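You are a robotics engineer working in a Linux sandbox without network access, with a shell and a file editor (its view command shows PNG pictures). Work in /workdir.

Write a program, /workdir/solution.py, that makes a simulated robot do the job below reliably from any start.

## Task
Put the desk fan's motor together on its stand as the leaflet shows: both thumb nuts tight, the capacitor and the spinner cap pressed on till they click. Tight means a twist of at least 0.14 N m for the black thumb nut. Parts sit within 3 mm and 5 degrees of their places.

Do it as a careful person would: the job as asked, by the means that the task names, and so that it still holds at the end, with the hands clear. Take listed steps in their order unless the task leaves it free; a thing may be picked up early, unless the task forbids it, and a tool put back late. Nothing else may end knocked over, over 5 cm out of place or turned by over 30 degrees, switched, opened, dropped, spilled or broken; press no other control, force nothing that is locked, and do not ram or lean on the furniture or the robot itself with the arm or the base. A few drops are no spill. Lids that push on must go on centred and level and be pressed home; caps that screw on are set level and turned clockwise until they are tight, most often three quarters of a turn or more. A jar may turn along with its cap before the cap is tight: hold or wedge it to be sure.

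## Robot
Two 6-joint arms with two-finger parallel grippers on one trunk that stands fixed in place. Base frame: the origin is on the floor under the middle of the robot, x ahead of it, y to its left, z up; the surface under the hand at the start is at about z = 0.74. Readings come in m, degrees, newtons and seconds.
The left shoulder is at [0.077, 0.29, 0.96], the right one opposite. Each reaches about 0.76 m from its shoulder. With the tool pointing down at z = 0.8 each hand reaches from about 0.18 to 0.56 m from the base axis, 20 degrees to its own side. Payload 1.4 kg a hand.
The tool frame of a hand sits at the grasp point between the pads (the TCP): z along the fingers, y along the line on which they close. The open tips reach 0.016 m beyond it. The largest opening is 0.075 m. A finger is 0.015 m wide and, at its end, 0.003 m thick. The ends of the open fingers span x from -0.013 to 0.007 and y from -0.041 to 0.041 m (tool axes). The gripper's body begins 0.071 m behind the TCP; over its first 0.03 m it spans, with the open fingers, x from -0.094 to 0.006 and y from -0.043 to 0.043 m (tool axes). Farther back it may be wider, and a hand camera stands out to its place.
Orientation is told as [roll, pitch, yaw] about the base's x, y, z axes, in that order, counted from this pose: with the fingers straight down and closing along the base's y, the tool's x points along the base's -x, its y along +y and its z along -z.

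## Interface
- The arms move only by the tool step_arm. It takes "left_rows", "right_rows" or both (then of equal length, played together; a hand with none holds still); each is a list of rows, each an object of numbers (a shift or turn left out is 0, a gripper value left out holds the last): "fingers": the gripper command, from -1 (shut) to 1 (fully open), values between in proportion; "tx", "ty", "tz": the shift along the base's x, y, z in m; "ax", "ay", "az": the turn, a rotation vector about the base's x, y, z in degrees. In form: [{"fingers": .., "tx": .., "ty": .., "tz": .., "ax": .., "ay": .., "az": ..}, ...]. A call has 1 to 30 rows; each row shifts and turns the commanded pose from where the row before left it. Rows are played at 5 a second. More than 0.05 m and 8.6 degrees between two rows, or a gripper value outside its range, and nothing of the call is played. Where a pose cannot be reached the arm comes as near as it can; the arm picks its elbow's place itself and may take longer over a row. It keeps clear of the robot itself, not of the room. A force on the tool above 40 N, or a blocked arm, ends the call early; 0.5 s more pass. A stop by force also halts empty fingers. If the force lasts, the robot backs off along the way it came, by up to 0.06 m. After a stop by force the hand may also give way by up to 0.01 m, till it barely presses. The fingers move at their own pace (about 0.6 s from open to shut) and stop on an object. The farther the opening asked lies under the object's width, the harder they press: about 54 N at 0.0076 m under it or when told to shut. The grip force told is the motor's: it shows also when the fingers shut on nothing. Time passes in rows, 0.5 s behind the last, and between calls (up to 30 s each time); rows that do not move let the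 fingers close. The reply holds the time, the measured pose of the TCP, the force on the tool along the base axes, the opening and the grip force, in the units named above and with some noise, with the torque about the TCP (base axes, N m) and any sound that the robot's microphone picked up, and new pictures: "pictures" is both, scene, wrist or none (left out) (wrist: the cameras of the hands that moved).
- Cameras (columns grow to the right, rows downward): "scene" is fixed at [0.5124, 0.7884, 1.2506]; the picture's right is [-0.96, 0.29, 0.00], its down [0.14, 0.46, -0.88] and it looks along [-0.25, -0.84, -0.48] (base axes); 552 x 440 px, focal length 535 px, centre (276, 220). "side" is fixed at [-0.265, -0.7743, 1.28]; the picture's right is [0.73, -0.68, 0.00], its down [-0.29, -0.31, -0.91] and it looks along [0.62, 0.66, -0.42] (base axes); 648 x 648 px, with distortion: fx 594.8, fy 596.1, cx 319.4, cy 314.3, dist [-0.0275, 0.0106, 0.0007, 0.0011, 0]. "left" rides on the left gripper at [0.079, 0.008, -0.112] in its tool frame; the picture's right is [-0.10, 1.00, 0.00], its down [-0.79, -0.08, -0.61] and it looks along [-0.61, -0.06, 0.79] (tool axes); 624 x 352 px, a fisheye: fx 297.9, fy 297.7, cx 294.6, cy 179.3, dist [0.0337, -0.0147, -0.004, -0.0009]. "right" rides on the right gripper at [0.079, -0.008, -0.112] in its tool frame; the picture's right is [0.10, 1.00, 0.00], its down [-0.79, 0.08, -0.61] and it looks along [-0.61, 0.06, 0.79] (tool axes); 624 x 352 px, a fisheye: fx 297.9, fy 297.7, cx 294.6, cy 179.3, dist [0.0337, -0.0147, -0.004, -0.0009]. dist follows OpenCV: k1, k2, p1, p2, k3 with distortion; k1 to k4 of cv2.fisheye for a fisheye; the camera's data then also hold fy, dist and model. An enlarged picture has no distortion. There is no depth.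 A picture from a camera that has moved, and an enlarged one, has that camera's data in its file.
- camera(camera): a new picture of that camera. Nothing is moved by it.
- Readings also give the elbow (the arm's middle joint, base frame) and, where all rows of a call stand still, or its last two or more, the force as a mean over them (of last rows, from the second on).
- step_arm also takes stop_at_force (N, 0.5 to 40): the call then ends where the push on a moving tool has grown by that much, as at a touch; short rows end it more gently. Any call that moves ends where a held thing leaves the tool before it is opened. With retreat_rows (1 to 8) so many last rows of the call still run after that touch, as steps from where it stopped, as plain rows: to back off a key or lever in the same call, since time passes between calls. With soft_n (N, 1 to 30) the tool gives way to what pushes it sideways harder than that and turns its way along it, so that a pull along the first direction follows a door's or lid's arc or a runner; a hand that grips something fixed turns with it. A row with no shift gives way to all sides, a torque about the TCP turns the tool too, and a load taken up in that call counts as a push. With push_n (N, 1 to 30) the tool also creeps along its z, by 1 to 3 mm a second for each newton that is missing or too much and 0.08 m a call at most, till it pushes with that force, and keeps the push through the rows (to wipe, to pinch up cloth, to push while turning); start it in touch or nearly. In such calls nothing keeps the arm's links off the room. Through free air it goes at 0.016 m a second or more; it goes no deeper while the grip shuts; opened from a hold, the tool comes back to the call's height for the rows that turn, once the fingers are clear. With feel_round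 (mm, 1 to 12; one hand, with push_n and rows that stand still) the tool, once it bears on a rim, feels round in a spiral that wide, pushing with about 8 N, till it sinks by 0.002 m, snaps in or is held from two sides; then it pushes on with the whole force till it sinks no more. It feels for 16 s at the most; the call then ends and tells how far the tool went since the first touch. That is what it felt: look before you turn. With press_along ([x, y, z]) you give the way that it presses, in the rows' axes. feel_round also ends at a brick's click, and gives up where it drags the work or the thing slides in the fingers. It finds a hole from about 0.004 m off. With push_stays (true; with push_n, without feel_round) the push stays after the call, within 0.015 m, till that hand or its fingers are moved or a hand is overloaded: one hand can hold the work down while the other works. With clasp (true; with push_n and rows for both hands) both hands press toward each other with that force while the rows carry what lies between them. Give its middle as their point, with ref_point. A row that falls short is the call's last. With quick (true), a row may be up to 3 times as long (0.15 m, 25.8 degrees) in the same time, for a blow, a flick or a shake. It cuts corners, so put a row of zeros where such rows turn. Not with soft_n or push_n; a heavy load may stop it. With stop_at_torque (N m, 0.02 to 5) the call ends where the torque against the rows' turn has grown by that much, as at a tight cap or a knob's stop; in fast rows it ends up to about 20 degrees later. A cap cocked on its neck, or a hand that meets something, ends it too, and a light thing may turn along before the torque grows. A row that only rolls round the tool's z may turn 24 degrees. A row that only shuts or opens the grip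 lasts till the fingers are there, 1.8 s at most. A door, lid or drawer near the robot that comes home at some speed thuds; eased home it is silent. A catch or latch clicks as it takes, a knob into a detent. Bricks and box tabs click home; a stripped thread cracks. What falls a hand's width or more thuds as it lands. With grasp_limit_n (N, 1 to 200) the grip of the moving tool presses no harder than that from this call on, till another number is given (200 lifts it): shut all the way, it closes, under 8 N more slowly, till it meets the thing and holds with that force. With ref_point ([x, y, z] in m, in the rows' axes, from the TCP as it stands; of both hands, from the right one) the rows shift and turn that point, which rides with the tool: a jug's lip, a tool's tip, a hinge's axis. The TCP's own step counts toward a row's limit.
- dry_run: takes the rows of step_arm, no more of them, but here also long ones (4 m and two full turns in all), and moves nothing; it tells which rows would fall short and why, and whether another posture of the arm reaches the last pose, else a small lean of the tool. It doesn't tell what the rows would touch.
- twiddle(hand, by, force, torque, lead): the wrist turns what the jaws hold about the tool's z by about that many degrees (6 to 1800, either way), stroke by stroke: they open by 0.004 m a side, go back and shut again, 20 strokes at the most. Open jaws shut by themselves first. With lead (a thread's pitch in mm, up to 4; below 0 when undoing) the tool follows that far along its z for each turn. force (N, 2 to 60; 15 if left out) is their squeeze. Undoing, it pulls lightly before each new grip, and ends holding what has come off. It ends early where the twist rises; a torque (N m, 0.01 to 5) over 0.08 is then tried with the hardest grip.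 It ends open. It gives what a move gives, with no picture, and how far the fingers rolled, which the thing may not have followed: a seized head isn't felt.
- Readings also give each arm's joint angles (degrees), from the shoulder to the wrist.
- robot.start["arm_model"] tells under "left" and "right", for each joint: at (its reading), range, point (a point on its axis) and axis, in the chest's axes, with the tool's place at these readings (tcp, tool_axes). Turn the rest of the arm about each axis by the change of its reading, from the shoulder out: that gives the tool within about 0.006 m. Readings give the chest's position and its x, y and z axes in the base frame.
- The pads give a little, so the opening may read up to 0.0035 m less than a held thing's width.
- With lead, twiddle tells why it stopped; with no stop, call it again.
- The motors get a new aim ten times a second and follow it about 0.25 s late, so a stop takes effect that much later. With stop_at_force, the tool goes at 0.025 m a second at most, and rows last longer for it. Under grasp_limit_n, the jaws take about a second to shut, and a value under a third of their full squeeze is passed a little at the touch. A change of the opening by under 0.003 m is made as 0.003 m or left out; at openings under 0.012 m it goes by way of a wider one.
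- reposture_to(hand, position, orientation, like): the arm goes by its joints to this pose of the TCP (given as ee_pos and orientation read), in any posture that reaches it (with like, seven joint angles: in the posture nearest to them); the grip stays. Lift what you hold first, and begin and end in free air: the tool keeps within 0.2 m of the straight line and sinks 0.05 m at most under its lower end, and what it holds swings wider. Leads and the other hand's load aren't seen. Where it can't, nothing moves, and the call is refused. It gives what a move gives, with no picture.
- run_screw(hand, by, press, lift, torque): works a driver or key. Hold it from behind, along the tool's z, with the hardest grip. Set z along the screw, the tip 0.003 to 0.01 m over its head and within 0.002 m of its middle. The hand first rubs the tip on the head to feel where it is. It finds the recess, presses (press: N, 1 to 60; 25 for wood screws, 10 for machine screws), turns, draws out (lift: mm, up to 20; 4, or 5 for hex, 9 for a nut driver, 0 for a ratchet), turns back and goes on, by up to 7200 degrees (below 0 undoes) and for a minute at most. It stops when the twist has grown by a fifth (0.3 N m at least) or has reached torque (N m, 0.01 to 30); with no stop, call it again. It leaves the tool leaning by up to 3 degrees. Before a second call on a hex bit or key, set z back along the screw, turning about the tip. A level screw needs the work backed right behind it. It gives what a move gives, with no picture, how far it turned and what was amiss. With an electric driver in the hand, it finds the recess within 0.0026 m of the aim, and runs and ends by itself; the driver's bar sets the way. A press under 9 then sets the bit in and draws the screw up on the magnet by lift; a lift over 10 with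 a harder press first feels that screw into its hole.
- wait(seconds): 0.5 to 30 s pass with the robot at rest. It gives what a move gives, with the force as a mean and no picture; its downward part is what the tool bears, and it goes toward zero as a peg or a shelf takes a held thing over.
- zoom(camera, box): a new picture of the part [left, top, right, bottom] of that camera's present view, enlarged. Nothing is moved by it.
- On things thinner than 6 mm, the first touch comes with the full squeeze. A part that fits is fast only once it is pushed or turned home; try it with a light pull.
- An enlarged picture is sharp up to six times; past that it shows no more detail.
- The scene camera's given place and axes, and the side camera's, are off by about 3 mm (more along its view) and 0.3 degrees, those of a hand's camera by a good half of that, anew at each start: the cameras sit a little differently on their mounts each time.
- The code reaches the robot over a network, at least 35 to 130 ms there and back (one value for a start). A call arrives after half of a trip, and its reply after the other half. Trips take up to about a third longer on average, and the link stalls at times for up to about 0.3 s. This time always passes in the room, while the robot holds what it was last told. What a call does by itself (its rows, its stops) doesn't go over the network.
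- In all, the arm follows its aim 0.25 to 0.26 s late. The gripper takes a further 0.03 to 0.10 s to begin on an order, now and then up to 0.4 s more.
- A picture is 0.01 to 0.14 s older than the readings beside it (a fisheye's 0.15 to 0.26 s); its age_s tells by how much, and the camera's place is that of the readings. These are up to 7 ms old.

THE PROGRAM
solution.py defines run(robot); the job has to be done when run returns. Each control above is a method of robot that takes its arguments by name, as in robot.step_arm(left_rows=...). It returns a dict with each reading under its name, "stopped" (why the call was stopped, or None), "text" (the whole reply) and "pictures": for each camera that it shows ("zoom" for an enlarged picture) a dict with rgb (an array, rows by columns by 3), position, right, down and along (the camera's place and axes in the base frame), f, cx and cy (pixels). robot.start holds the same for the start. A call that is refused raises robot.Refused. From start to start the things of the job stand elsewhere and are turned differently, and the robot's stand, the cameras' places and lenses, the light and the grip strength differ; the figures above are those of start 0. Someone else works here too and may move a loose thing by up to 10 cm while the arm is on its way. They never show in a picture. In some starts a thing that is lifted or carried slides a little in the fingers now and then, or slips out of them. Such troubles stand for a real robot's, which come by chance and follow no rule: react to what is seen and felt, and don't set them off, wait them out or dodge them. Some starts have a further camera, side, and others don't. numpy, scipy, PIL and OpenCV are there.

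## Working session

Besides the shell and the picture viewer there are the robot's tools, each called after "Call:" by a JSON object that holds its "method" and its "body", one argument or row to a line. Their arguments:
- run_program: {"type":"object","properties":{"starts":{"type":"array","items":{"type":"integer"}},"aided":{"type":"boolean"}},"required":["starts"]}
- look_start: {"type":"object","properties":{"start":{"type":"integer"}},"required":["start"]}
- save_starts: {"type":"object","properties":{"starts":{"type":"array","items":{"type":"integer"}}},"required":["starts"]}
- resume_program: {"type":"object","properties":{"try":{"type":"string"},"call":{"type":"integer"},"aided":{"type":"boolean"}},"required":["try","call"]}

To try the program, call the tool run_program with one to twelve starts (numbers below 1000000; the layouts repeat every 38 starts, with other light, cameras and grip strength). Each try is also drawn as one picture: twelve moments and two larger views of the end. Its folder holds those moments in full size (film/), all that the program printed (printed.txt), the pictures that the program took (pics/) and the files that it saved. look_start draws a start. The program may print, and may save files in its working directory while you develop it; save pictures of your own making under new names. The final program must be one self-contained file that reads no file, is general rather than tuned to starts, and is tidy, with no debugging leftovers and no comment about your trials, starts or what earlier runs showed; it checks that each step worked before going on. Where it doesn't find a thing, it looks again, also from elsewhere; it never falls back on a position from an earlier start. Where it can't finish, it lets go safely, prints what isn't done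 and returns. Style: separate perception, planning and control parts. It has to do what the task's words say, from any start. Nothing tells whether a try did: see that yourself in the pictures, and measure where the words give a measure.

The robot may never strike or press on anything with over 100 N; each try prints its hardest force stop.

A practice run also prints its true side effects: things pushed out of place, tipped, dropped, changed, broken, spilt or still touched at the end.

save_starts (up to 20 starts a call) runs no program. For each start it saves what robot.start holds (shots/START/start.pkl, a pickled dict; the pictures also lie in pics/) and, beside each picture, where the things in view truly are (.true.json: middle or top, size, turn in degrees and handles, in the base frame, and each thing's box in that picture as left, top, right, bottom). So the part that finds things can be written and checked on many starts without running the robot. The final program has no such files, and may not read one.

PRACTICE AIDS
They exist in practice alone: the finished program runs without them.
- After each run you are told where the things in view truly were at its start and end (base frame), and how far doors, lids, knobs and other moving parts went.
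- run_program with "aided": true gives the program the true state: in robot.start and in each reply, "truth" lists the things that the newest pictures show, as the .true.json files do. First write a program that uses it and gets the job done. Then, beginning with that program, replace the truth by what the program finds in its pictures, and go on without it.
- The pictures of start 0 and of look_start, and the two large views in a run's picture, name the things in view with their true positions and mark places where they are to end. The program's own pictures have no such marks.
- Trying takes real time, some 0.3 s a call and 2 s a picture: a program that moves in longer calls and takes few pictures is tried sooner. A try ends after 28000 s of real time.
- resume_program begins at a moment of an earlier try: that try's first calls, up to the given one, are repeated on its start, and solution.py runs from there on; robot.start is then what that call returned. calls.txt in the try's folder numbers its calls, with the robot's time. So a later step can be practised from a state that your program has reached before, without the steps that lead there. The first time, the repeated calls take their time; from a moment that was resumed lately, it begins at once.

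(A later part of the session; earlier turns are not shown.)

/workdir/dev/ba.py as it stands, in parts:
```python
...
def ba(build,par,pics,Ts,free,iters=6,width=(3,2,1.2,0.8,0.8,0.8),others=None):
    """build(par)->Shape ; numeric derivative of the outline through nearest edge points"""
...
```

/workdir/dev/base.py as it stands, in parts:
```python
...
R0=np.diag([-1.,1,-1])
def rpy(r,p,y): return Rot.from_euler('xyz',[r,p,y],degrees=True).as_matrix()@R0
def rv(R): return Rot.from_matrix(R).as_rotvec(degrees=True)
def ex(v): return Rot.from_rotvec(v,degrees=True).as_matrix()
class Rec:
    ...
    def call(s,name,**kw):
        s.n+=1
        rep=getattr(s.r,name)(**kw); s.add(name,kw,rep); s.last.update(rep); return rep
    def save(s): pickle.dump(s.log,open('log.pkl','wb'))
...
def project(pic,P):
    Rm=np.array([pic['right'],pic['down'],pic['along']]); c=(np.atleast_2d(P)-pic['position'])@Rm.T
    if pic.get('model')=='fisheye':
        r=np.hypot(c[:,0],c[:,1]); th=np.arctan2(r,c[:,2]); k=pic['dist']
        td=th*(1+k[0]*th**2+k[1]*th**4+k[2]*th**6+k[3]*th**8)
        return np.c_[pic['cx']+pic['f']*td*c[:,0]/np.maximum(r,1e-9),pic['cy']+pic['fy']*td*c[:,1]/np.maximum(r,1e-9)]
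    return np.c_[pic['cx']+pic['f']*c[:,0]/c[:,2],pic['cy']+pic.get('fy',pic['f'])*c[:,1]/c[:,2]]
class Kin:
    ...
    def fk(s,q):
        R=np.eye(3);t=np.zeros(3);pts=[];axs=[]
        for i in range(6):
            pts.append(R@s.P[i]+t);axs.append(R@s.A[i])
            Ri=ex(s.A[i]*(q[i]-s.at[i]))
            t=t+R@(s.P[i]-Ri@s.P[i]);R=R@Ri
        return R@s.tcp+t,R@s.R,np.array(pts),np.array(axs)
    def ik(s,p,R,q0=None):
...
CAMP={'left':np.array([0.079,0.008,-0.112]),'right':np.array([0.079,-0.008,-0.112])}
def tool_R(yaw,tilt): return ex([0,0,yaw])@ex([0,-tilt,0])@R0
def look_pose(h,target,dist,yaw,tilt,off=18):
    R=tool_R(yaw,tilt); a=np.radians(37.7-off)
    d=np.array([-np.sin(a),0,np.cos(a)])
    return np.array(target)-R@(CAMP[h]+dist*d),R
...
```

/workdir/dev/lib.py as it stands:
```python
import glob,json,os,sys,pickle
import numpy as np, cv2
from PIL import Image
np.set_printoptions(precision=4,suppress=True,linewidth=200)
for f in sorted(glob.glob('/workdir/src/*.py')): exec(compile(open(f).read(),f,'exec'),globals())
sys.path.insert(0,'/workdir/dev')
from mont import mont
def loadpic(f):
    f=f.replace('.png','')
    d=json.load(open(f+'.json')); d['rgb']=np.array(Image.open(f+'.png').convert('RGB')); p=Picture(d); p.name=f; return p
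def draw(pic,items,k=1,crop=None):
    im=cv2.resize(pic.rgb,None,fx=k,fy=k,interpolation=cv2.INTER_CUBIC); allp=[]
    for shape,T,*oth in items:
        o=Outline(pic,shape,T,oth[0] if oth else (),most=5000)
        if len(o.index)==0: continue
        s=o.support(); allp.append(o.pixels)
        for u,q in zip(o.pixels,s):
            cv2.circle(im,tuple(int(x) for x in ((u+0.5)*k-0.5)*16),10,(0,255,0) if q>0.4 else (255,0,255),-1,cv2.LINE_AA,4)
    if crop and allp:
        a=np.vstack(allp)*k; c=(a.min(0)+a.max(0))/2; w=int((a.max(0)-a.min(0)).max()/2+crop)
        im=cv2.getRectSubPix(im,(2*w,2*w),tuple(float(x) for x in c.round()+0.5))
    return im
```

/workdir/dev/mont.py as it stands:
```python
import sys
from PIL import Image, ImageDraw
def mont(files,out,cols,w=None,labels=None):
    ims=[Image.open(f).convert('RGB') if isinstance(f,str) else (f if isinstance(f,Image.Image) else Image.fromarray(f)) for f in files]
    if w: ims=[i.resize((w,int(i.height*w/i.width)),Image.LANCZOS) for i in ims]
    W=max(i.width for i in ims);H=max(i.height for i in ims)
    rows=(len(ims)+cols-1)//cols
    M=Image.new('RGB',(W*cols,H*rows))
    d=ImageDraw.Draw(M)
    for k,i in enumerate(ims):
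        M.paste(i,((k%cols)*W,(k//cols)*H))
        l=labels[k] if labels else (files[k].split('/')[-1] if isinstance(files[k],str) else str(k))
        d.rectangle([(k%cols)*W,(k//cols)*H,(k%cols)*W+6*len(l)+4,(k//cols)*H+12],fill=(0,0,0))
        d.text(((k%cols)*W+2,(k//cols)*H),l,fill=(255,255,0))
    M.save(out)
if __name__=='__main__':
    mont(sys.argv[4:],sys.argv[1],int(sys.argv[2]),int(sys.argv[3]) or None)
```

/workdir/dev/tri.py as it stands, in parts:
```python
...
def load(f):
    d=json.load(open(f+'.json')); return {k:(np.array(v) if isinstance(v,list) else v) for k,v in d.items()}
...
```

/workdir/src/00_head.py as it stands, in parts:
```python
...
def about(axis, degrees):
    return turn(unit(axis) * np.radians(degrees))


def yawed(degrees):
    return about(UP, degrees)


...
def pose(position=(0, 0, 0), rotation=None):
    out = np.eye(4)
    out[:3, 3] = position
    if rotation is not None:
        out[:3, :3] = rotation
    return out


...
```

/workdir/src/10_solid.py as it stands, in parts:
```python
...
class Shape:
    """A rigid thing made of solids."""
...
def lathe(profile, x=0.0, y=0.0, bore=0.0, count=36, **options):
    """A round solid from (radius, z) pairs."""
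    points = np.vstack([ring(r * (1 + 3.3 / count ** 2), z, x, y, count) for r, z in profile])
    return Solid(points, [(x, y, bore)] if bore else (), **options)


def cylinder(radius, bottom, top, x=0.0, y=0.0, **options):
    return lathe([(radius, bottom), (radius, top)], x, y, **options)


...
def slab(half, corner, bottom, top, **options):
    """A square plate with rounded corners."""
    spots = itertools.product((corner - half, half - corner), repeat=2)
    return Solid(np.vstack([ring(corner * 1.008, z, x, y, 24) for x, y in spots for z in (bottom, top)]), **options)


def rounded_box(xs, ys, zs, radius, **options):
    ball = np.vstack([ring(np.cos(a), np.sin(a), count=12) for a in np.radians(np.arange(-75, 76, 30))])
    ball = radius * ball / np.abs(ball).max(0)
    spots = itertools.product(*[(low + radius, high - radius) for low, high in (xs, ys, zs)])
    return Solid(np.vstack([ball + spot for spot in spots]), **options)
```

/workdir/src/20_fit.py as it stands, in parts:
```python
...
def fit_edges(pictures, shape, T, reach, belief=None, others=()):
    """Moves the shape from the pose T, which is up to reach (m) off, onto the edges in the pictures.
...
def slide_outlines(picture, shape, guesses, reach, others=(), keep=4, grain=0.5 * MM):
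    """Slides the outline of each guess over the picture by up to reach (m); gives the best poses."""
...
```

```bash
cd /workdir && cat > dev/m_parts.py <<'E'
from ba import *
P='runs/005_start0/pics/'
def dome(p):
    return [(p['R']*np.cos(a),p['h1']+(p['h']-p['h1'])*np.sin(a)) for a in np.radians([0,15,30,45,60,75,88])]
def sq(v): return [(x*v,y*v) for x in(1,-1) for y in (1,-1)]
M={
'bush':(dict(R=7,r=4.3,h=16),lambda p:Shape([cylinder(p['R'],0,p['h'],bore=p['r'],count=48)]),['r','h'],['026','030','033'],[0.361,0.157,0.748],np.eye(3)),
'nut':(dict(R=10,r=2.9,h=13),lambda p:Shape([cylinder(p['R'],0,p['h'],bore=p['r'],count=48)]),['r','h'],['038','041','045'],[0.373,0.288,0.748],np.eye(3)),
'capac':(dict(a=7,b=18,h=25,r=1),lambda p:Shape([rounded_box((-p['a'],p['a']),(-p['b'],p['b']),(0,p['h']),p['r'])]),['a','h','r'],['050','053','057'],[0.26,0.189,0.748],yawed(-90)),
'collar':(dict(R=7,r=4.4,h=11),lambda p:Shape([cylinder(p['R'],0,p['h'],bore=p['r'],count=48)]),['r','h'],['073','076','080'],[0.433,0.322,0.747],about([1,0,0],90)),
'rotor':(dict(R=17,z0=12,z1=32,s=4,z2=70,t=3,h=105,ch=1),lambda p:Shape([cylinder(p['R'],p['z0'],p['z1'],count=48),cylinder(p['s'],p['z1'],p['z2']),lathe([(p['t'],p['z2']),(p['t'],p['h']-p['ch']),(p['t']-p['ch'],p['h'])])]),['z0','z1','s','z2','t','ch'],['084','088','091'],[0.455,0.225,0.752],np.eye(3)),
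'stator':(dict(H=31,c=5,h=20,b=18.5,o=25.5,r=3.2),lambda p:Shape([slab(p['H'],p['c'],0,p['h'],holes=[(x,y,p['r']) for x,y in sq(p['o'])]+[(0,0,p['b'])]),cylinder(27,p['h'],p['h']+7,bore=20,weight=0)]),['c','h','b','o','r'],['097','101','105','108'],[0.252,-0.223,0.753],about([0,1,0],0)@yawed(100)),
'shell':(dict(H=31,c=5,z0=12,z1=15,o=25.5,r=3.2,b=4.5,B=9,z2=21,v=18,vr=3.5,L=5.5,w0=6),lambda p:Shape([slab(p['H'],p['c'],p['z0'],p['z1'],holes=[(x,y,p['r']) for x,y in sq(p['o'])]+[(p['v']*np.cos(a),p['v']*np.sin(a),p['vr']) for a in np.radians(np.arange(8)*45+22.5)]),cylinder(p['B'],p['z1'],p['z2'],bore=p['b'])]+[cylinder(p['L'],0,p['z0'],x,y) for x,y in sq(p['o'])]+[box((-21,21),(s*29.2,s*31),(p['w0'],p['z0'])) for s in(1,-1)]+[box((s*29.2,s*31),(-21,21),(p['w0'],p['z0'])) for s in(1,-1)]),['c','z0','z1','o','r','b','B','v','vr','L','w0'],['112','115','118'],[0.2,-0.393,0.745],yawed(-174)),
'hub':(dict(R=15,r=3.2,h=26),lambda p:Shape([cylinder(p['R'],0,p['h'],bore=p['r'],count=48)]),['r','R'],['122','125','129','132'],[0.427,-0.38,0.748],np.eye(3)),
}
if __name__=='__main__':
  out=[];res={}
  for n in sys.argv[1:]:
    par,build,free,ids,c,R=M[n]; sh=build(par); pics=[loadpic(P+i+'_zoom') for i in ids]; Ts=[]
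    for p in pics:
        T=pose(c,R)
        tl=[np.eye(3)]+[about([np.cos(a),np.sin(a),0],t) for t in ((8,16) if n in('stator','shell') else (6,)) for a in np.radians(np.arange(0,360,45))]
        gs=[pose(p.eye+(T[:3,3]-p.eye)*s,yawed(a)@t@T[:3,:3]) for s in (0.88,0.92,0.96,1,1.04) for t in tl for a in ((-4,0,4) if n in('stator','shell') else (0,))]
        cs=slide_outlines(p,sh,gs,0.04,grain=0.0007,keep=8)
        fs=[fit_edges([p],sh,g,0.003) for g in cs]; print(n,[round(f.score,2) for f in fs])
        Ts.append(max(fs,key=lambda f:f.score).pose)
    par,Ts=ba(build,par,pics,Ts,free,iters=9,width=(6,5,4,3,2,1.2,0.8))
    sh=build(par); out+=[draw(p,[(sh,T)],2,20) for p,T in zip(pics,Ts)][:4]
    pickle.dump((par,Ts),open(f'dev/{n}.pkl','wb'))
  mont(out,'v/m1.png',5,380)
E
python3 dev/m_parts.py bush nut capac collar rotor stator shell hub
```

```text
bush [0.87, 0.88, 0.87, 0.87, 0.87, 0.87, 0.88, 0.87]
bush [0.89, 0.89, 0.9, 0.89, 0.89, 0.89, 0.89, 0.89]
bush [0.89, 0.89, 0.89, 0.89, 0.89, 0.89, 0.9, 0.89]
r=4.20(0.01) h=15.78(0.11)
nut [0.59, 0.6, 0.64, 0.64, 0.64, 0.61, 0.63, 0.64]
nut [0.47, 0.49, 0.52, 0.63, 0.49, 0.63, 0.52, 0.67]
nut [0.71, 0.69, 0.71, 0.72, 0.69, 0.71, 0.7, 0.66]
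r=2.87(0.02) h=10.33(0.07)
capac [0.94, 0.94, 0.94, 0.94, 0.84, 0.94, 0.93, 0.94]
capac [0.95, 0.95, 0.95, 0.95, 0.95, 0.95, 0.95, 0.95]
capac [0.93, 0.93, 0.93, 0.93, 0.93, 0.93, 0.93, 0.93]
a=7.01(0.03) h=25.09(0.17) r=1.63(0.09)
collar [0.9, 0.9, 0.89, 0.89, 0.9, 0.9, 0.91, 0.9]
collar [0.87, 0.88, 0.87, 0.89, 0.89, 0.88, 0.89, 0.87]
collar [0.72, 0.83, 0.68, 0.69, 0.84, 0.58, 0.83, 0.78]
r=4.33(0.04) h=11.12(0.04)
rotor [0.7, 0.61, 0.45, 0.39, 0.46, 0.6, 0.64, 0.5]
rotor [0.58, 0.59, 0.58, 0.58, 0.57, 0.58, 0.58, 0.54]
rotor [0.58, 0.53, 0.58, 0.58, 0.58, 0.58, 0.53, 0.53]
z0=17.06(0.30) z1=32.60(0.23) s=3.90(0.02) z2=68.58(0.12) t=2.95(0.02) ch=1.01(0.05)
stator [0.68, 0.68, 0.68, 0.38, 0.68, 0.36, 0.38, 0.68]
stator [0.66, 0.66, 0.37, 0.66, 0.66, 0.37, 0.66, 0.37]
stator [0.65, 0.65, 0.65, 0.38, 0.65, 0.31, 0.65, 0.46]
stator [0.64, 0.64, 0.64, 0.64, 0.45, 0.64, 0.45, 0.71]
c=5.23(0.05) h=18.02(0.04) b=18.27(0.01) o=25.46(0.01) r=3.11(0.01)
shell [0.32, 0.32, 0.31, 0.32, 0.32, 0.31, 0.31, 0.31]
shell [0.39, 0.39, 0.39, 0.39, 0.39, 0.32, 0.39, 0.39]
shell [0.38, 0.38, 0.38, 0.38, 0.38, 0.38, 0.38, 0.38]
c=5.17(0.10) z0=15.89(0.03) z1=15.93(0.02) o=25.47(0.02) r=3.07(0.02) b=4.27(0.04) B=8.99(0.02) v=18.96(0.02) vr=3.87(0.01) L=5.38(0.02) w0=4.14(0.04)
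hub [0.6, 0.6, 0.6, 0.61, 0.61, 0.59, 0.6, 0.6]
hub [0.38, 0.38, 0.38, 0.34, 0.36, 0.33, 0.36, 0.38]
hub [0.54, 0.53, 0.54, 0.54, 0.53, 0.53, 0.54, 0.54]
hub [0.57, 0.57, 0.58, 0.57, 0.58, 0.57, 0.58, 0.57]
r=3.26(0.08) R=18.09(0.19)
```

View /workdir/v/m1.png

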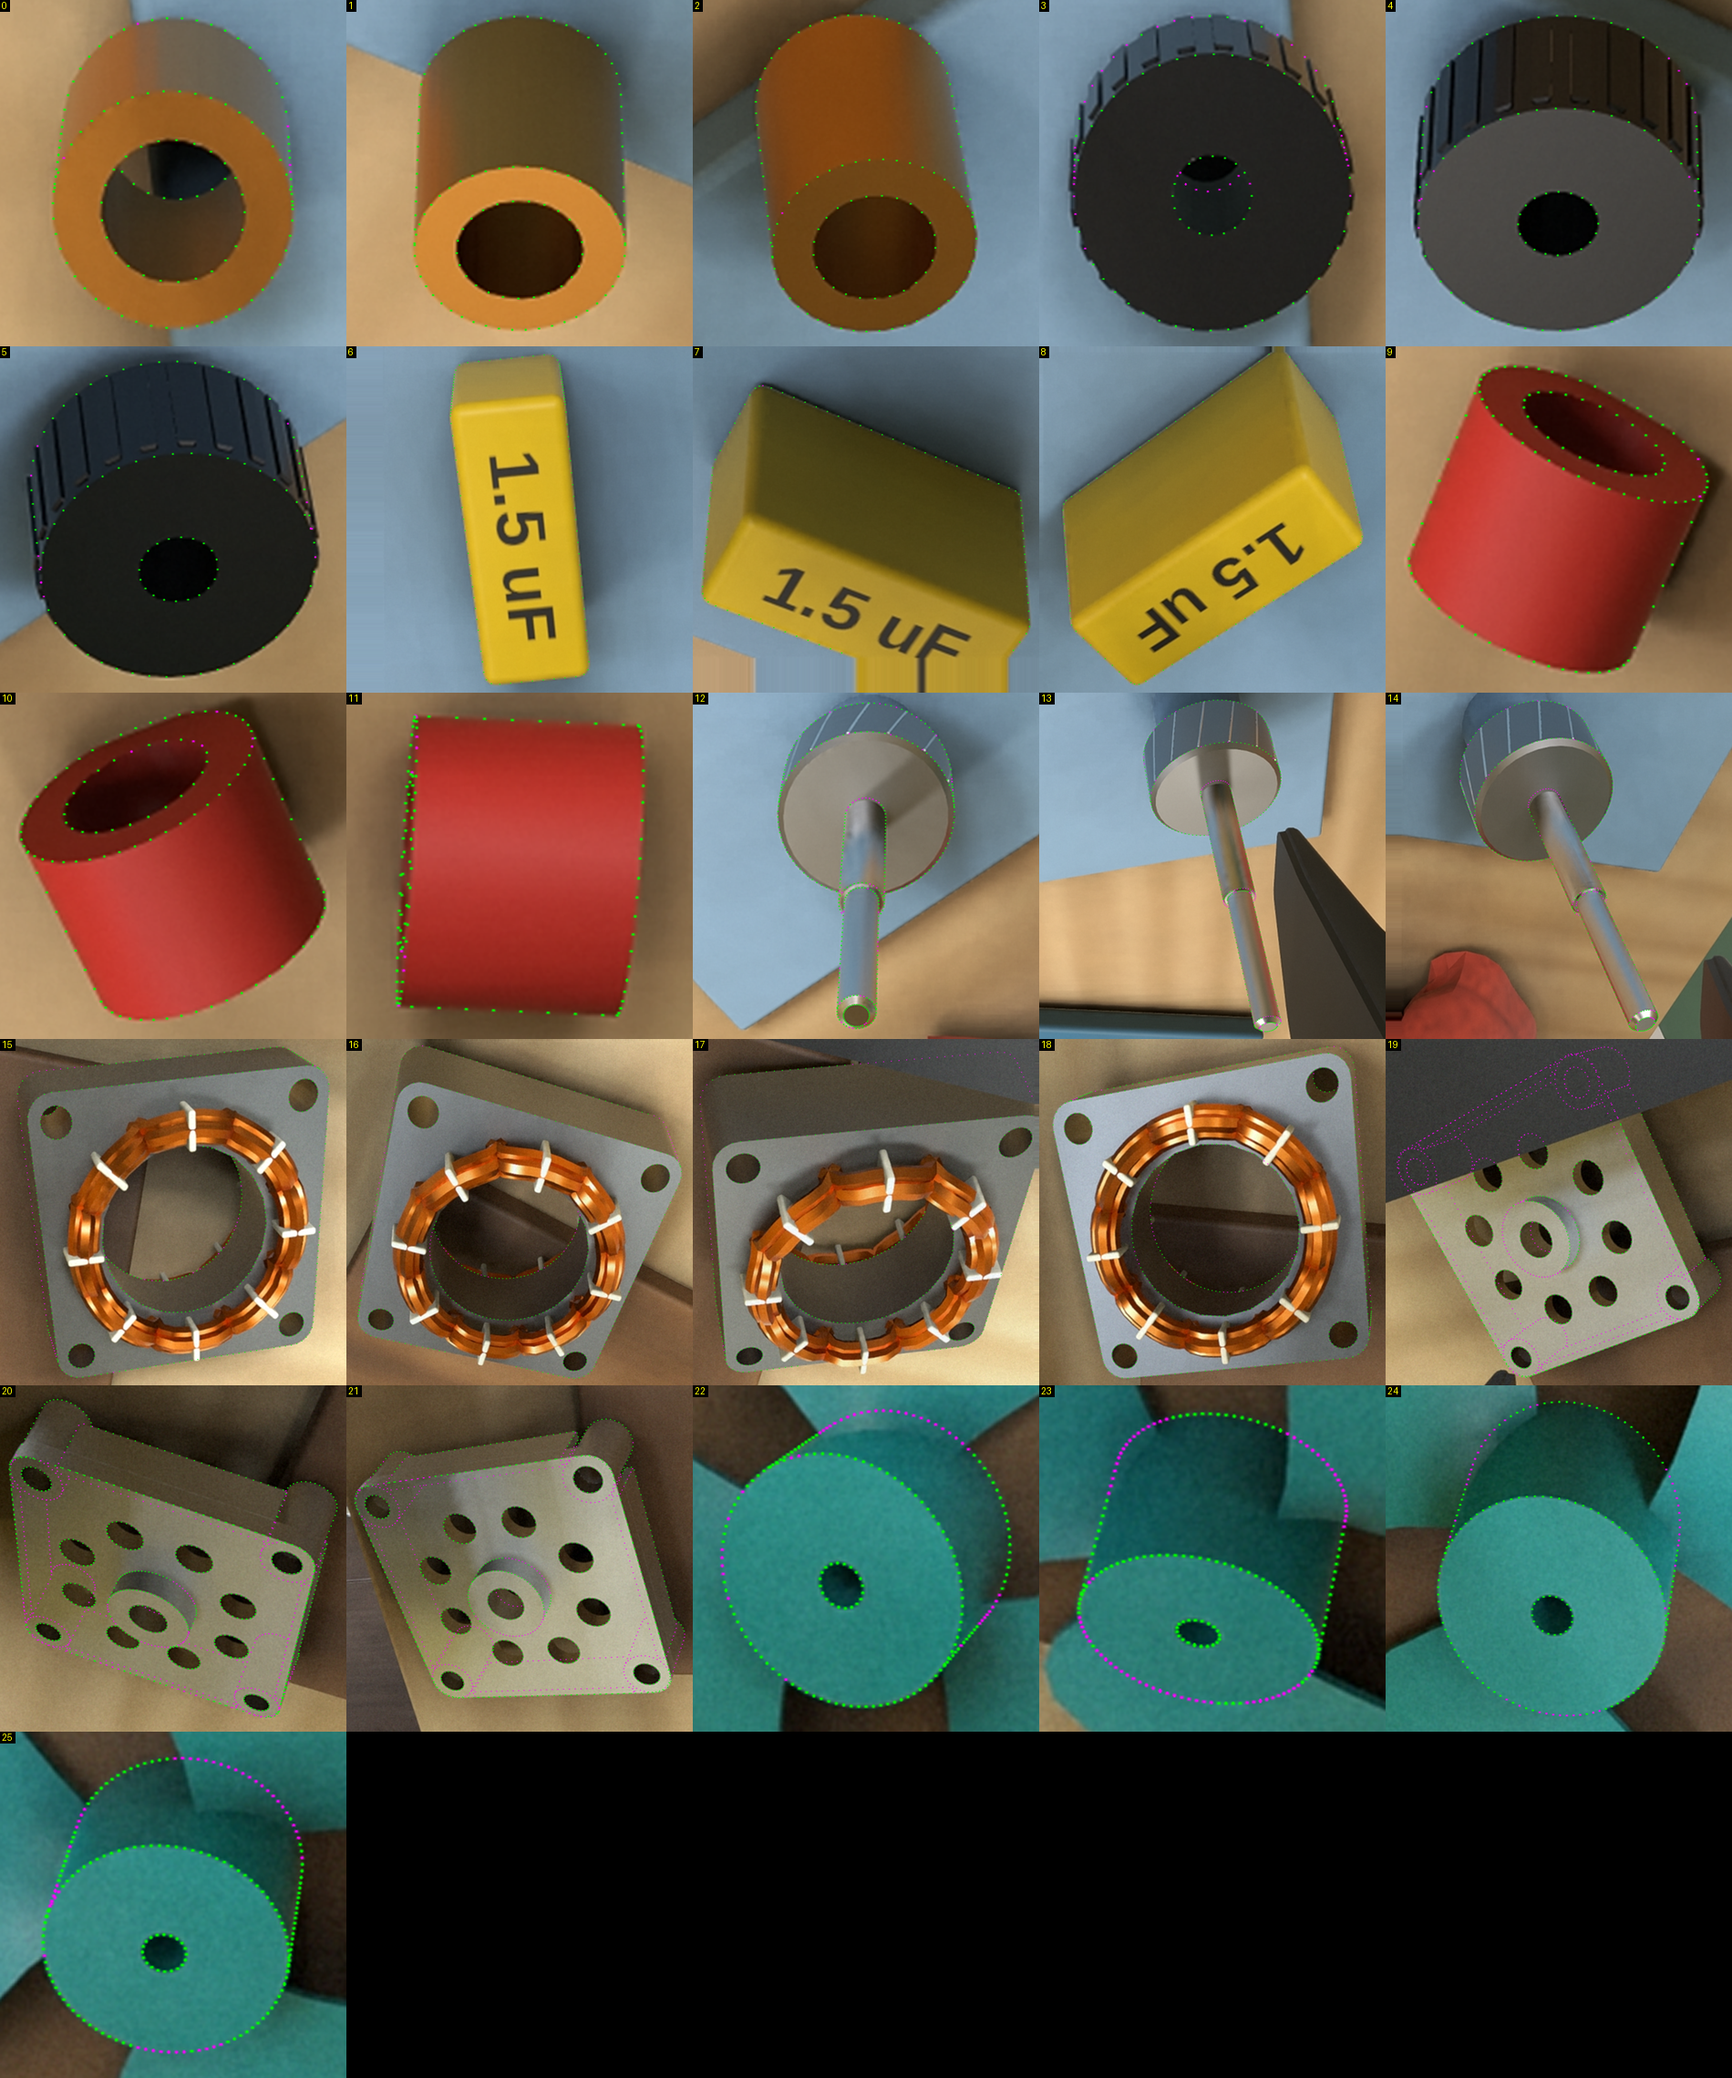

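```bash
cd /workdir && cat > dev/e3.py <<'E'
def run(robot):
    r=Rec(robot); T={}
    for t in robot.start['truth']: T.setdefault(t['name'],[]).append(t)
    K={h:Kin(robot.start['arm_model'][h]) for h in ('left','right')}
    cmd={h:r.pose(h) for h in K}; rng=np.random.default_rng(0); data=[]
    def Q(h): return K[h].ik(*r.pose(h),np.array(r.last[h+'_joint angles'])[Kin.J])[0]
    def play(h,qs,hold=0,**kw):
        rows=[]
        for q in qs:
            p,R=K[h].fk(q)[:2]; p0,Rc=cmd[h]; rows+=r.rows(p-p0,rv(R@Rc.T)); cmd[h]=(p,R)
        rows+=[{}]*hold
        for i in range(0,len(rows),30):
            rep=r.call('step_arm',**{h+'_rows':rows[i:i+30]},**kw)
            if 'reach' in rep['text'] or rep['stopped']: print('SHORT',rep['text'].split('\n')[-1],rep['stopped']); cmd[h]=r.pose(h); return
    def goq(h,q,hold=1):
        q0=K[h].ik(*cmd[h],Q(h))[0]; n=int(np.ceil(np.abs(q-q0).max()/6))+1
        play(h,[q0+(q-q0)*(i+1)/n for i in range(n)],hold)
    def zoom(h,c,rad,dist):
        p,R=r.pose(h); cp=p+R@CAMP[h]; s=-1 if h=='right' else 1
        pic=dict(robot.start['pictures'][h]); R0_=rpy(*robot.start[h+'_orientation'])
        for k in('right','down','along'): pic[k]=R@R0_.T@pic[k]
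        pic['position']=cp
        u=project(pic,c)[0]+[0,12]; w=max(45,298*rad/dist+22)
        r.call('zoom',camera=h,box=[int(b) for b in [max(0,u[0]-w),max(0,u[1]-w),min(624,u[0]+w),min(352,u[1]+w)]])
    try:
        goq('right',K['right'].ik(np.array([0.3,-0.35,0.98]),R0)[0])
        h='left'
        q0=K[h].ik(np.array([0.40,0.06,0.87]),tool_R(-35,0))[0]; goq(h,q0)
        def rec(tag,qc): data.append((tag,qc.copy(),Q(h),r.pose(h)[0],np.r_[r.last[h+'_force'],r.last[h+'_moment']]))
        # single-joint staircases, all joints together
        qc=q0.copy()
        for sgn,n in ((1,8),(-1,14),(1,10)):
            for i in range(n):
                qc=qc+sgn*np.array([.15,.2,.2,.2,.2,.2]); play(h,[qc]); rec('stair',qc)
        for i in range(12):
            qc=q0+rng.normal(size=6)*0.5; d=np.array([1.2,1.5,1.5,1.5,1.5,1.5])
            play(h,[qc+d,qc+d,qc+d*0.66,qc+d*0.33,qc]); rec('same',qc)
        for i in range(12):
            qc=q0+rng.normal(size=6)*0.5; d=np.array([1.2,1.5,1.5,1.5,1.5,1.5])
            play(h,[qc+d*a for a in (1,1,-.75,-.75,.55,.55,-.4,-.4,.25,.25,-.12,0)]); rec('dither',qc)
        for i in range(16):
            qc=q0+rng.normal(size=6)*1.0; play(h,[qc]); rec('jump',qc)
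            if i%4==0: r.call('wait',seconds=2); rec('waited',qc)
        pickle.dump(data,open('fric.pkl','wb'))
        # fingers
        goq(h,K[h].ik(np.array([0.40,0.10,0.90]),tool_R(-30,0))[0])
        for f in (1,0.4,-0.2,-0.7,-1):
            play(h,[],0); r.call('step_arm',left_rows=[{'fingers':f}]+[{}]*4); r.call('zoom',camera=h,box=[150,90,440,352]); print(r.n,'finger',f,r.last[h+'_finger_gap'])
        r.call('zoom',camera=h,box=[245,110,345,210])
        r.call('step_arm',left_rows=[{'fingers':-0.2}]+[{}]*4)
        for yaw,tilt in ((0,0),(-90,0),(-45,0)):
            goq(h,K[h].ik(np.array([0.36,0.30,0.90]),tool_R(yaw,tilt))[0])
            u=project(robot.start['pictures']['scene'],np.array([0.38,0.30,0.95]))[0]
            r.call('zoom',camera='scene',box=[int(u[0]-62),int(u[1]-50),int(u[0]+62),int(u[1]+50)]); print(r.n,'side of hand')
        r.call('step_arm',left_rows=[{'fingers':1}]+[{}]*4)
        for n,k in (('black thumb nut',1),('white spinner cap',0),('yellow run capacitor',0)):
            c=np.array(sorted(T[n],key=lambda t:t['tilt'])[k]['centre'])
            for yaw,tilt in ((0,25),(-80,30),(70,30)):
                p,R=look_pose(h,c,0.22,yaw,tilt); q,e=K[h].ik(p,R)
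                if e<1e-3: goq(h,q); zoom(h,c,0.02,0.22); print(r.n,n,yaw)
    finally: r.save()
E
cat dev/base.py dev/e3.py > solution.py
```

```text
(no output)
```

Call:
{"method": "run_program", "body": {
  "starts": [4],
  "aided": true
}}

```text
start 4: the program ran to its end; ended at 179 s after 116 calls; force stops 0; side effects: none; picture: runs/006_start4/film.png
truly, at the start (base frame, m): blue motor stand middle [0.541, -0.004, 0.783], turned -84.0 degrees; bronze bush middle [0.485, 0.289, 0.756], turned 149.0 degrees; wound stator middle [0.4, -0.127, 0.765], turned 79.0 degrees; rotor with its shaft middle [0.605, 0.325, 0.804], turned -90.0 degrees; red fibre collar middle [0.575, 0.38, 0.753], turned 79.0 degrees; front motor shell middle [0.39, -0.313, 0.756], turned 30.0 degrees; teal fan blade middle [0.568, -0.304, 0.761], turned -177.0 degrees; black thumb nut middle [0.5, 0.377, 0.754], turned -17.0 degrees; black thumb nut middle [0.445, 0.243, 0.749], turned -179.0 degrees; yellow run capacitor middle [0.399, 0.316, 0.755], turned 10.0 degrees; white spinner cap middle [0.327, 0.398, 0.752], turned -2.0 degrees; large fan parts board middle [0.506, -0.213, 0.744], turned -93.0 degrees; small fan parts board middle [0.51, 0.325, 0.752], turned -90.0 degrees
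truly, at the end (base frame, m): blue motor stand middle [0.541, -0.004, 0.783], turned -84.0 degrees; bronze bush middle [0.485, 0.289, 0.756], turned 149.0 degrees; wound stator middle [0.4, -0.127, 0.765], turned 79.0 degrees; rotor with its shaft middle [0.605, 0.325, 0.804], turned -90.0 degrees; red fibre collar middle [0.575, 0.38, 0.753], turned 79.0 degrees; front motor shell middle [0.39, -0.313, 0.756], turned 30.0 degrees; teal fan blade middle [0.568, -0.304, 0.761], turned -177.0 degrees; black thumb nut middle [0.5, 0.377, 0.754], turned -17.0 degrees; black thumb nut middle [0.445, 0.243, 0.749], turned -179.0 degrees; yellow run capacitor middle [0.399, 0.316, 0.755], turned 10.0 degrees; white spinner cap middle [0.327, 0.398, 0.752], turned -2.0 degrees; small fan parts board middle [0.51, 0.325, 0.752], turned -90.0 degrees; mug middle [0.17, -0.61, 0.847], turned 110.0 degrees; large fan parts board middle [0.506, -0.213, 0.744], turned -93.0 degrees; red t-shirt middle [0.791, 0.339, 0.772], its own corners (two of the hem, then the upper outer ends) [[0.787, 0.418, 0.741], [0.795, 0.346, 0.741], [0.693, 0.29, 0.741], [0.868, 0.394, 0.741]], the middle of its top edge [0.769, 0.255, 0.745], 20% lying open
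81 finger 1 0.075
83 finger 0.4 0.0531
85 finger -0.2 0.03
87 finger -0.7 0.0111
89 finger -1 0.0
93 side of hand
95 side of hand
97 side of hand
100 black thumb nut 0
102 black thumb nut -80
105 black thumb nut 70
107 white spinner cap 0
109 white spinner cap 70
111 yellow run capacitor 0
113 yellow run capacitor -80
116 yellow run capacitor 70
```

```bash
cd /workdir; d=$(ls -d runs/* | tail -1); echo $d; python3 dev/mont.py v/m1.png 6 312 $d/pics/*zoom.png; python3 -c "
import pickle,numpy as np
np.set_printoptions(precision=2,suppress=True,linewidth=200)
for t,qc,q,p,f in pickle.load(open('$d/fric.pkl','rb')): print(t,q-qc,f[:3])
"
```

```text
runs/006_start4
stair [-0.33 -0.89  0.59 -0.1  -0.2  -0.38] [-3.4  2.9 -0.1]
stair [-0.26 -0.79  0.29 -0.2  -0.2  -0.46] [-4.9  4.4 -0.3]
stair [-0.39 -0.38  0.    0.18 -0.42 -0.24] [-4.2  4.  -1.2]
stair [-0.33 -0.57 -0.25  0.03 -0.42 -0.23] [-1.   0.7  0. ]
stair [-0.17 -0.64 -0.12 -0.23 -0.23 -0.22] [ 1.5 -0.4  0.5]
stair [-0.27 -0.54 -0.22 -0.03 -0.45 -0.37] [ 3.3 -2.4  0.3]
stair [-0.17 -0.5  -0.29  0.02 -0.18 -0.32] [-4.3  3.4  0.1]
stair [-0.3  -0.39 -0.46  0.17 -0.39 -0.5 ] [ 2.8 -0.5  0.3]
stair [-0.15 -0.25 -0.15  0.43 -0.2  -0.3 ] [-2.9  2.9 -0.3]
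stair [-0.05 -0.03 -0.04  0.09 -0.08 -0.16] [-1.5  0.9 -1. ]
stair [-0.08  0.17  0.04  0.31  0.03 -0.03] [-3.   2.2  0.3]
stair [0.   0.4  0.1  0.02 0.34 0.2 ] [-3.6  2.5 -1.2]
stair [0.14 0.55 0.05 0.12 0.25 0.39] [-1.3  1.1 -0.5]
stair [ 0.17  0.63 -0.05  0.22  0.27  0.27] [ 2.7 -3.8 -0.8]
stair [0.14 0.85 0.06 0.09 0.28 0.39] [ 1.7 -2.6 -0.1]
stair [ 0.3   0.93 -0.02  0.4   0.48  0.6 ] [-0.3 -0.4 -1.3]
stair [ 0.19  0.57  0.2  -0.18  0.4   0.34] [ 4.2 -2.3 -1.1]
stair [0.11 0.76 0.27 0.17 0.1  0.41] [ 0.  -0.3 -1. ]
stair [ 0.25  0.82  0.27 -0.08  0.3   0.1 ] [ 6.8 -4.8  0. ]
stair [0.36 0.91 0.11 0.29 0.6  0.36] [ 2.7 -3.  -1.8]
stair [0.31 1.06 0.14 0.1  0.49 0.46] [ 3.  -2.7  0.3]
stair [ 0.24  0.94  0.48 -0.22  0.38  0.64] [ 0.8 -1.2 -0.9]
stair [ 0.15  0.64 -0.01  0.18  0.18  0.2 ] [-0.8  0.5 -0.7]
stair [ 0.02  0.48 -0.26  0.19  0.08  0.02] [-1.1  0.6 -0.4]
stair [-0.02  0.24 -0.31  0.27 -0.12 -0.17] [-2.2  1.1 -0.2]
stair [-0.12 -0.09  0.04 -0.24 -0.31 -0.02] [ 2.1 -1.6  0.3]
stair [-0.13 -0.22 -0.27 -0.11 -0.3  -0.18] [ 3.2 -2.5  0.8]
stair [-0.27 -0.39  0.14 -0.35 -0.4  -0.37] [ 2.3 -0.7  0.2]
stair [-0.3  -0.56 -0.08  0.03 -0.4  -0.05] [-1.6  1.7  0.1]
stair [-0.22 -0.76  0.06 -0.3  -0.2  -0.12] [-1.   1.3  1.4]
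stair [-0.26 -0.52 -0.25 -0.12 -0.31 -0.31] [ 1.9 -0.7  0.6]
stair [-0.4  -0.26 -0.36  0.22 -0.52 -0.5 ] [-2.   2.3 -0.2]
same [ 0.14  0.68 -0.04 -0.04  0.36  0.42] [ 5.7 -5.5  0.9]
same [0.22 0.42 0.43 0.17 0.31 0.25] [ 2.7 -3.1 -1.4]
same [ 0.22  1.   -0.6   0.7   0.27  0.41] [-1.7  0.8 -0.9]
same [0.43 0.6  0.16 0.3  0.4  0.36] [-1.1  2.4 -1.5]
same [0.45 1.05 0.22 0.51 0.22 0.39] [-0.7 -0.3 -1.4]
same [0.23 1.15 0.16 0.51 0.27 0.45] [-1.7  0.  -1.1]
same [ 0.35  0.92 -0.23  0.44  0.48  0.47] [-2.7  0.5 -0.7]
same [ 0.24  0.68 -0.17  0.35  0.14  0.23] [ 0.9 -1.2 -0.6]
same [0.34 0.51 0.27 0.19 0.49 0.21] [-3.8  1.6 -1.6]
same [0.26 1.04 0.4  0.29 0.37 0.55] [-2.7  1.8 -1.3]
same [0.29 0.91 0.67 0.09 0.32 0.5 ] [-0.5  0.4 -2. ]
same [ 0.32  0.65 -0.34  0.72  0.36  0.47] [-3.8  1.7 -0.8]
dither [-0.07  0.49 -0.17 -0.07 -0.07  0.07] [ 6.4 -5.   0.8]
dither [-0.18  0.28  0.48 -0.24 -0.1  -0.01] [-2.3  1.4 -0.3]
dither [ 0.02  0.25  0.25 -0.17 -0.16  0.14] [ 5.4 -4.1 -0.7]
dither [-0.02  0.25 -0.27  0.42 -0.03  0.13] [-0.5  0.3 -0.1]
dither [ 0.03  0.27 -0.59  0.4   0.17  0.21] [ 1.9 -1.4  0.3]
dither [ 0.17  0.37  0.5  -0.24  0.06  0.28] [-0.7  0.2  0. ]
dither [ 0.17  0.29 -0.35  0.1  -0.16  0.05] [ 4.9 -3.5  0.5]
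dither [-0.05  0.08  0.04 -0.11 -0.03 -0.09] [ 5.9 -3.   0.3]
dither [-0.02  0.42 -0.45  0.28 -0.13  0.06] [ 0.7 -0.6 -0.2]
dither [ 0.06  0.24 -0.12  0.14 -0.08 -0.09] [-2.7  1.3 -1.8]
dither [ 0.03  0.76  0.01 -0.04 -0.03  0.04] [ 3.4 -1.2 -0.7]
dither [ 0.   -0.2   0.36 -0.15  0.1   0.23] [-0.4  0.7 -0.4]
jump [-0.27  0.65  0.29  0.02  0.23 -0.13] [-3.   2.4 -1.8]
waited [-0.27  0.62  0.26 -0.02  0.23 -0.13] [-1.2  1.7 -2.2]
jump [ 0.04  0.11 -0.51  0.19 -0.32  0.04] [ 2.9 -2.2  1.7]
jump [-0.28  0.28 -0.05  0.66 -0.43 -0.18] [ 0.   0.3 -0.9]
jump [ 0.24  0.6  -1.66  0.53 -0.07  0.19] [ 2.2 -2.   0.6]
jump [-0.27  0.07 -1.07  0.87 -0.43 -0.1 ] [-1.6  1.4 -1.2]
waited [-0.26  0.17 -1.21  0.91 -0.43 -0.08] [-3.3  3.7 -0.2]
jump [ 0.32  1.01 -0.22  0.21  0.04 -0.02] [-1.3 -0.3 -1.4]
jump [ 0.14  1.25 -0.98  0.75 -0.36 -0.49] [ 4.9 -4.4 -0.1]
jump [ 0.14 -0.77 -0.42  0.35  0.35  0.07] [-4.2  3.   0.6]
jump [-0.37  0.62 -0.2   0.09 -0.1  -0.3 ] [ 2.8 -1.4 -0.5]
waited [-0.37  0.61 -0.18  0.08 -0.2  -0.3 ] [ 1.6 -0.8 -0.3]
jump [ 0.05 -0.01 -0.26  0.54  0.11 -0.55] [-6.   3.5 -1.1]
jump [-0.68  1.04 -0.5   0.45 -0.32 -0.66] [ 2.  -0.2 -0.9]
jump [-0.   -0.77  0.09  0.07 -0.42 -0.03] [-6.5  4.6  0. ]
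jump [ 0.05  0.97  0.02 -0.02 -0.35  0.16] [-3.8  3.4 -1.8]
waited [-0.09  0.93  0.02  0.13 -0.44  0.12] [ 0.2 -0.5 -0.7]
jump [ 0.13 -0.11 -0.68  1.15 -0.59 -0.37] [-6.5  4.2 -0.4]
jump [-0.02  1.35 -0.59  0.94 -0.26 -0.09] [ 5.  -3.8 -1.3]
jump [ 0.31  1.17 -0.18  0.46  0.37  0.2 ] [ 0.3 -0.2 -2.6]
```

View /workdir/v/m1.png

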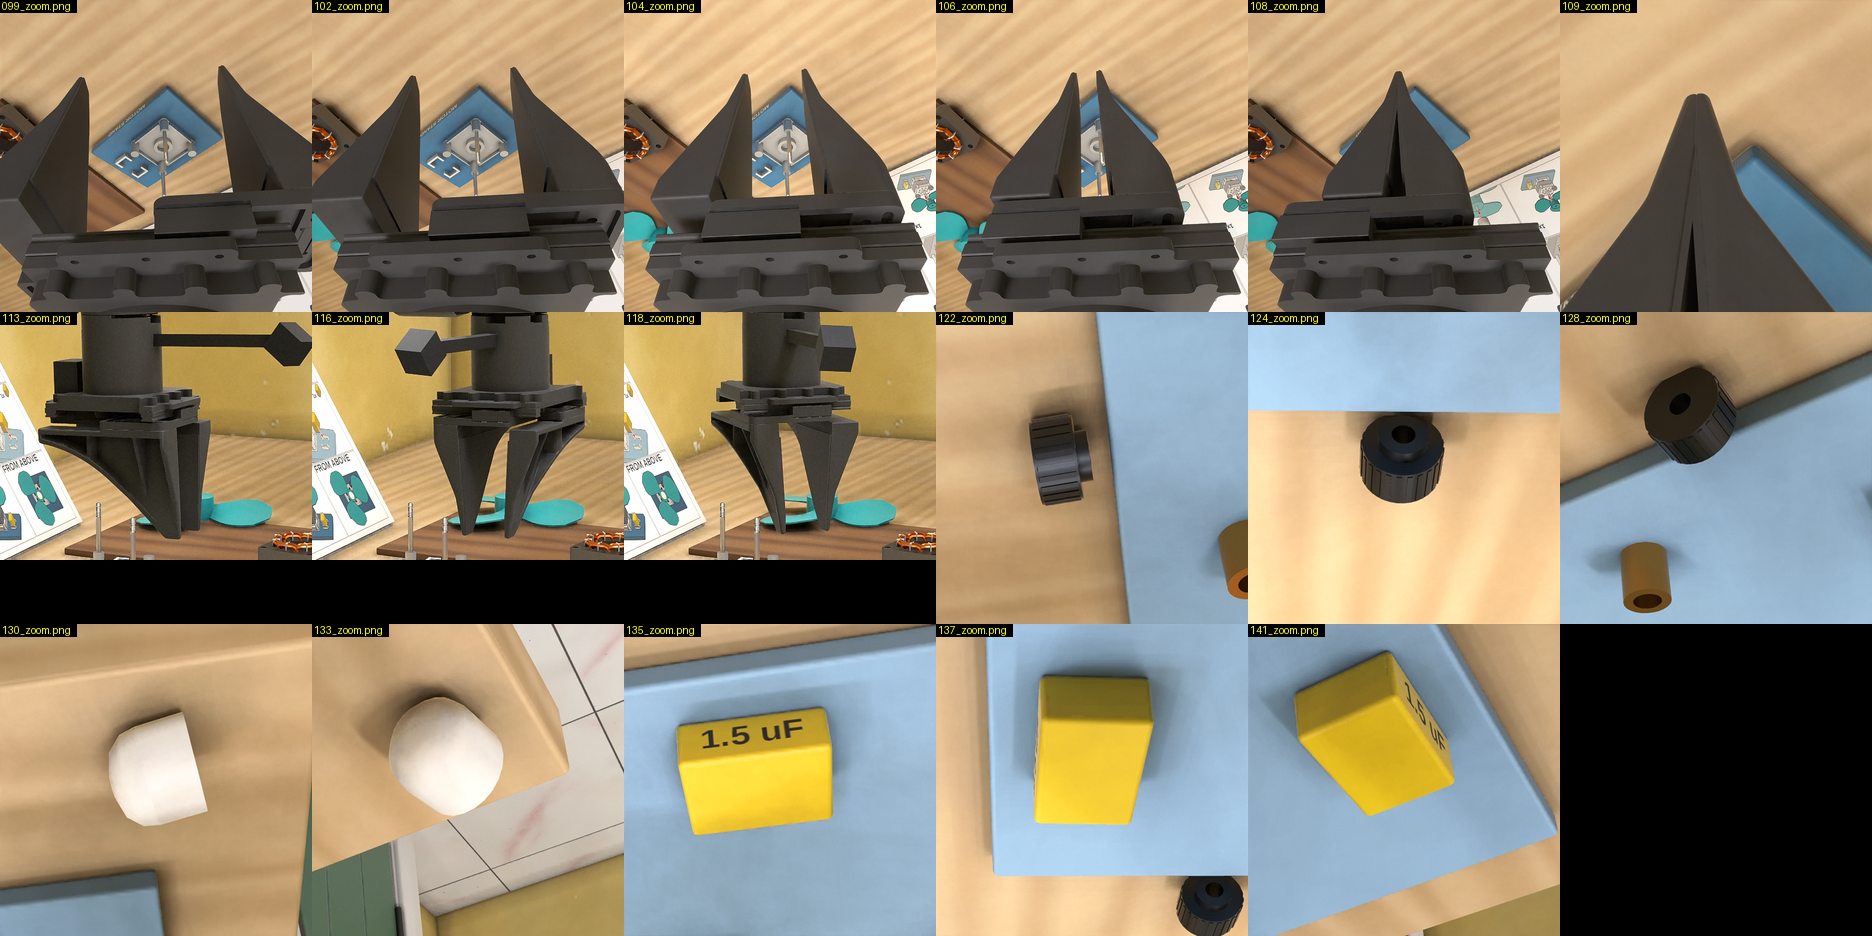

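```bash
cd /workdir && python3 - <<'E'
import sys; sys.path.insert(0,'dev')
from base import *
L=pickle.load(open('runs/006_start4/log.pkl','rb')); K=Kin(L[0][3]['arm_model']['left'])
D=pickle.load(open('runs/006_start4/fric.pkl','rb'))
Rz=ex([0,0,35])
for tag in ('stair','same','dither','jump'):
    E=np.array([np.r_[Rz@(p-K.fk(qc)[0])*1000,Rz@rv(K.fk(q)[1]@K.fk(qc)[1].T)] for t,qc,q,p,f in D if t==tag])
    print(tag,E.mean(0).round(2),E.std(0).round(2))
    if tag in('stair','same','dither'): print(E.round(1)[:,:3].T)
E
ls -la --time-style=full-iso runs/006_start4 runs/006_start4/pics/*.png runs/006_start4/film | awk '{print $7,$9}' | cut -c1-80 | tr '\n' ' '
```

```text
stair [-0.21  0.3  -0.46 -0.04  0.11  0.05] [1.89 1.   4.48 0.33 0.78 0.16]
[[-1.   0.7 -0.1  2.   2.6  2.1  2.2  2.2 -0.6 -0.1 -1.8 -1.3 -1.7 -1.8 -2.1 -3.1 -1.1 -3.2 -2.2 -3.1 -2.6 -2.7 -1.6 -0.3 -0.1  1.   2.1  1.4  1.1  2.2  2.6  1.3]
 [ 2.1  1.6  1.8  1.3  0.7  0.9  0.9  1.3  0.7  0.3  0.7  0.8 -0.5 -0.6 -0.5 -1.2 -0.5 -0.9 -1.1 -1.2 -1.3 -1.2 -0.8  0.  -0.1 -0.   0.2  1.1  1.   1.1  1.2  1.7]
 [ 3.9  4.2  2.7  4.8  4.5  4.3  4.3  4.2  2.6  0.4 -1.  -3.  -3.8 -4.  -6.  -6.  -4.9 -6.2 -6.8 -6.6 -8.  -8.7 -4.4 -2.3 -0.4  0.3  2.4  1.9  4.1  4.7  4.3  3.2]]
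same [-3.17 -1.42 -5.5   0.34  1.23  0.1 ] [1.42 0.62 1.93 0.1  0.4  0.14]
[[-0.7 -3.5 -1.6 -3.  -5.  -4.8 -2.2 -1.8 -3.  -4.9 -5.1 -2.5]
 [-0.3 -0.8 -1.1 -2.2 -2.9 -1.2 -1.5 -1.4 -1.2 -1.3 -1.5 -1.6]
 [-4.6 -4.3 -4.3 -4.4 -7.7 -8.  -5.1 -3.8 -4.3 -8.3 -8.5 -2.7]]
dither [-0.48 -0.27 -1.9  -0.04  0.29  0.07] [0.9  0.72 1.82 0.1  0.23 0.12]
[[ 0.3 -1.8 -0.9 -0.9  0.7 -2.   0.8  0.1  0.3 -0.4 -1.2 -0.8]
 [ 0.2  1.  -0.7 -0.1  0.1 -1.3 -1.7  0.4 -0.3 -0.6 -0.3  0.1]
 [-2.9 -3.8 -2.7 -0.4  0.6 -4.6 -0.7 -0.8 -1.1 -1.2 -5.3 -0. ]]
jump [-0.51 -0.13 -1.39 -0.16  0.49 -0.11] [2.07 1.97 4.75 0.29 0.74 0.25]
00:00:00.000000000 runs/006_start4/pics/000_left.png 00:00:00.000000000 runs/006_start4/pics/000_right.png 00:00:00.000000000 runs/006_start4/pics/000_scene.png 00:00:00.000000000 runs/006_start4/pics/000_side.png 00:00:00.000000000 runs/006_start4/pics/099_zoom.png 00:00:00.000000000 runs/006_start4/pics/102_zoom.png 00:00:00.000000000 runs/006_start4/pics/104_zoom.png 00:00:00.000000000 runs/006_start4/pics/106_zoom.png 00:00:00.000000000 runs/006_start4/pics/108_zoom.png 00:00:00.000000000 runs/006_start4/pics/109_zoom.png 00:00:00.000000000 runs/006_start4/pics/113_zoom.png 00:00:00.000000000 runs/006_start4/pics/116_zoom.png 00:00:00.000000000 runs/006_start4/pics/118_zoom.png 00:00:00.000000000 runs/006_start4/pics/122_zoom.png 00:00:00.000000000 runs/006_start4/pics/124_zoom.png 00:00:00.000000000 runs/006_start4/pics/128_zoom.png 00:00:00.000000000 runs/006_start4/pics/130_zoom.png 00:00:00.000000000 runs/006_start4/pics/133_zoom.png 00:00:00.000000000 runs/006_start4/pics/135_zoom.png 00:00:00.000000000 runs/006_start4/pics/137_zoom.png 00:00:00.000000000 runs/006_start4/pics/141_zoom.png       08:42:36.666104482 . 08:32:21.798072812 .. 00:00:00.000000000 calls.txt 08:42:36.582104477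 film 00:00:00.000000000 film.png 08:38:14.530090980 fric.pkl 08:42:06.750102941 log.pkl 08:42:06.700513604 pics 08:42:06.742102941 printed.txt 08:32:21.812183676 solution.py       08:42:36.582104477 . 08:42:36.666104482 .. 00:00:00.000000000 00_0s.png 00:00:00.000000000 01_15s.png 00:00:00.000000000 02_31s.png 00:00:00.000000000 03_44s.png 00:00:00.000000000 04_57s.png 00:00:00.000000000 05_76s.png 00:00:00.000000000 06_89s.png 00:00:00.000000000 07_107s.png 00:00:00.000000000 08_120s.png 00:00:00.000000000 09_134s.png 00:00:00.000000000 10_163s.png 00:00:00.000000000 11_179s.png 
```

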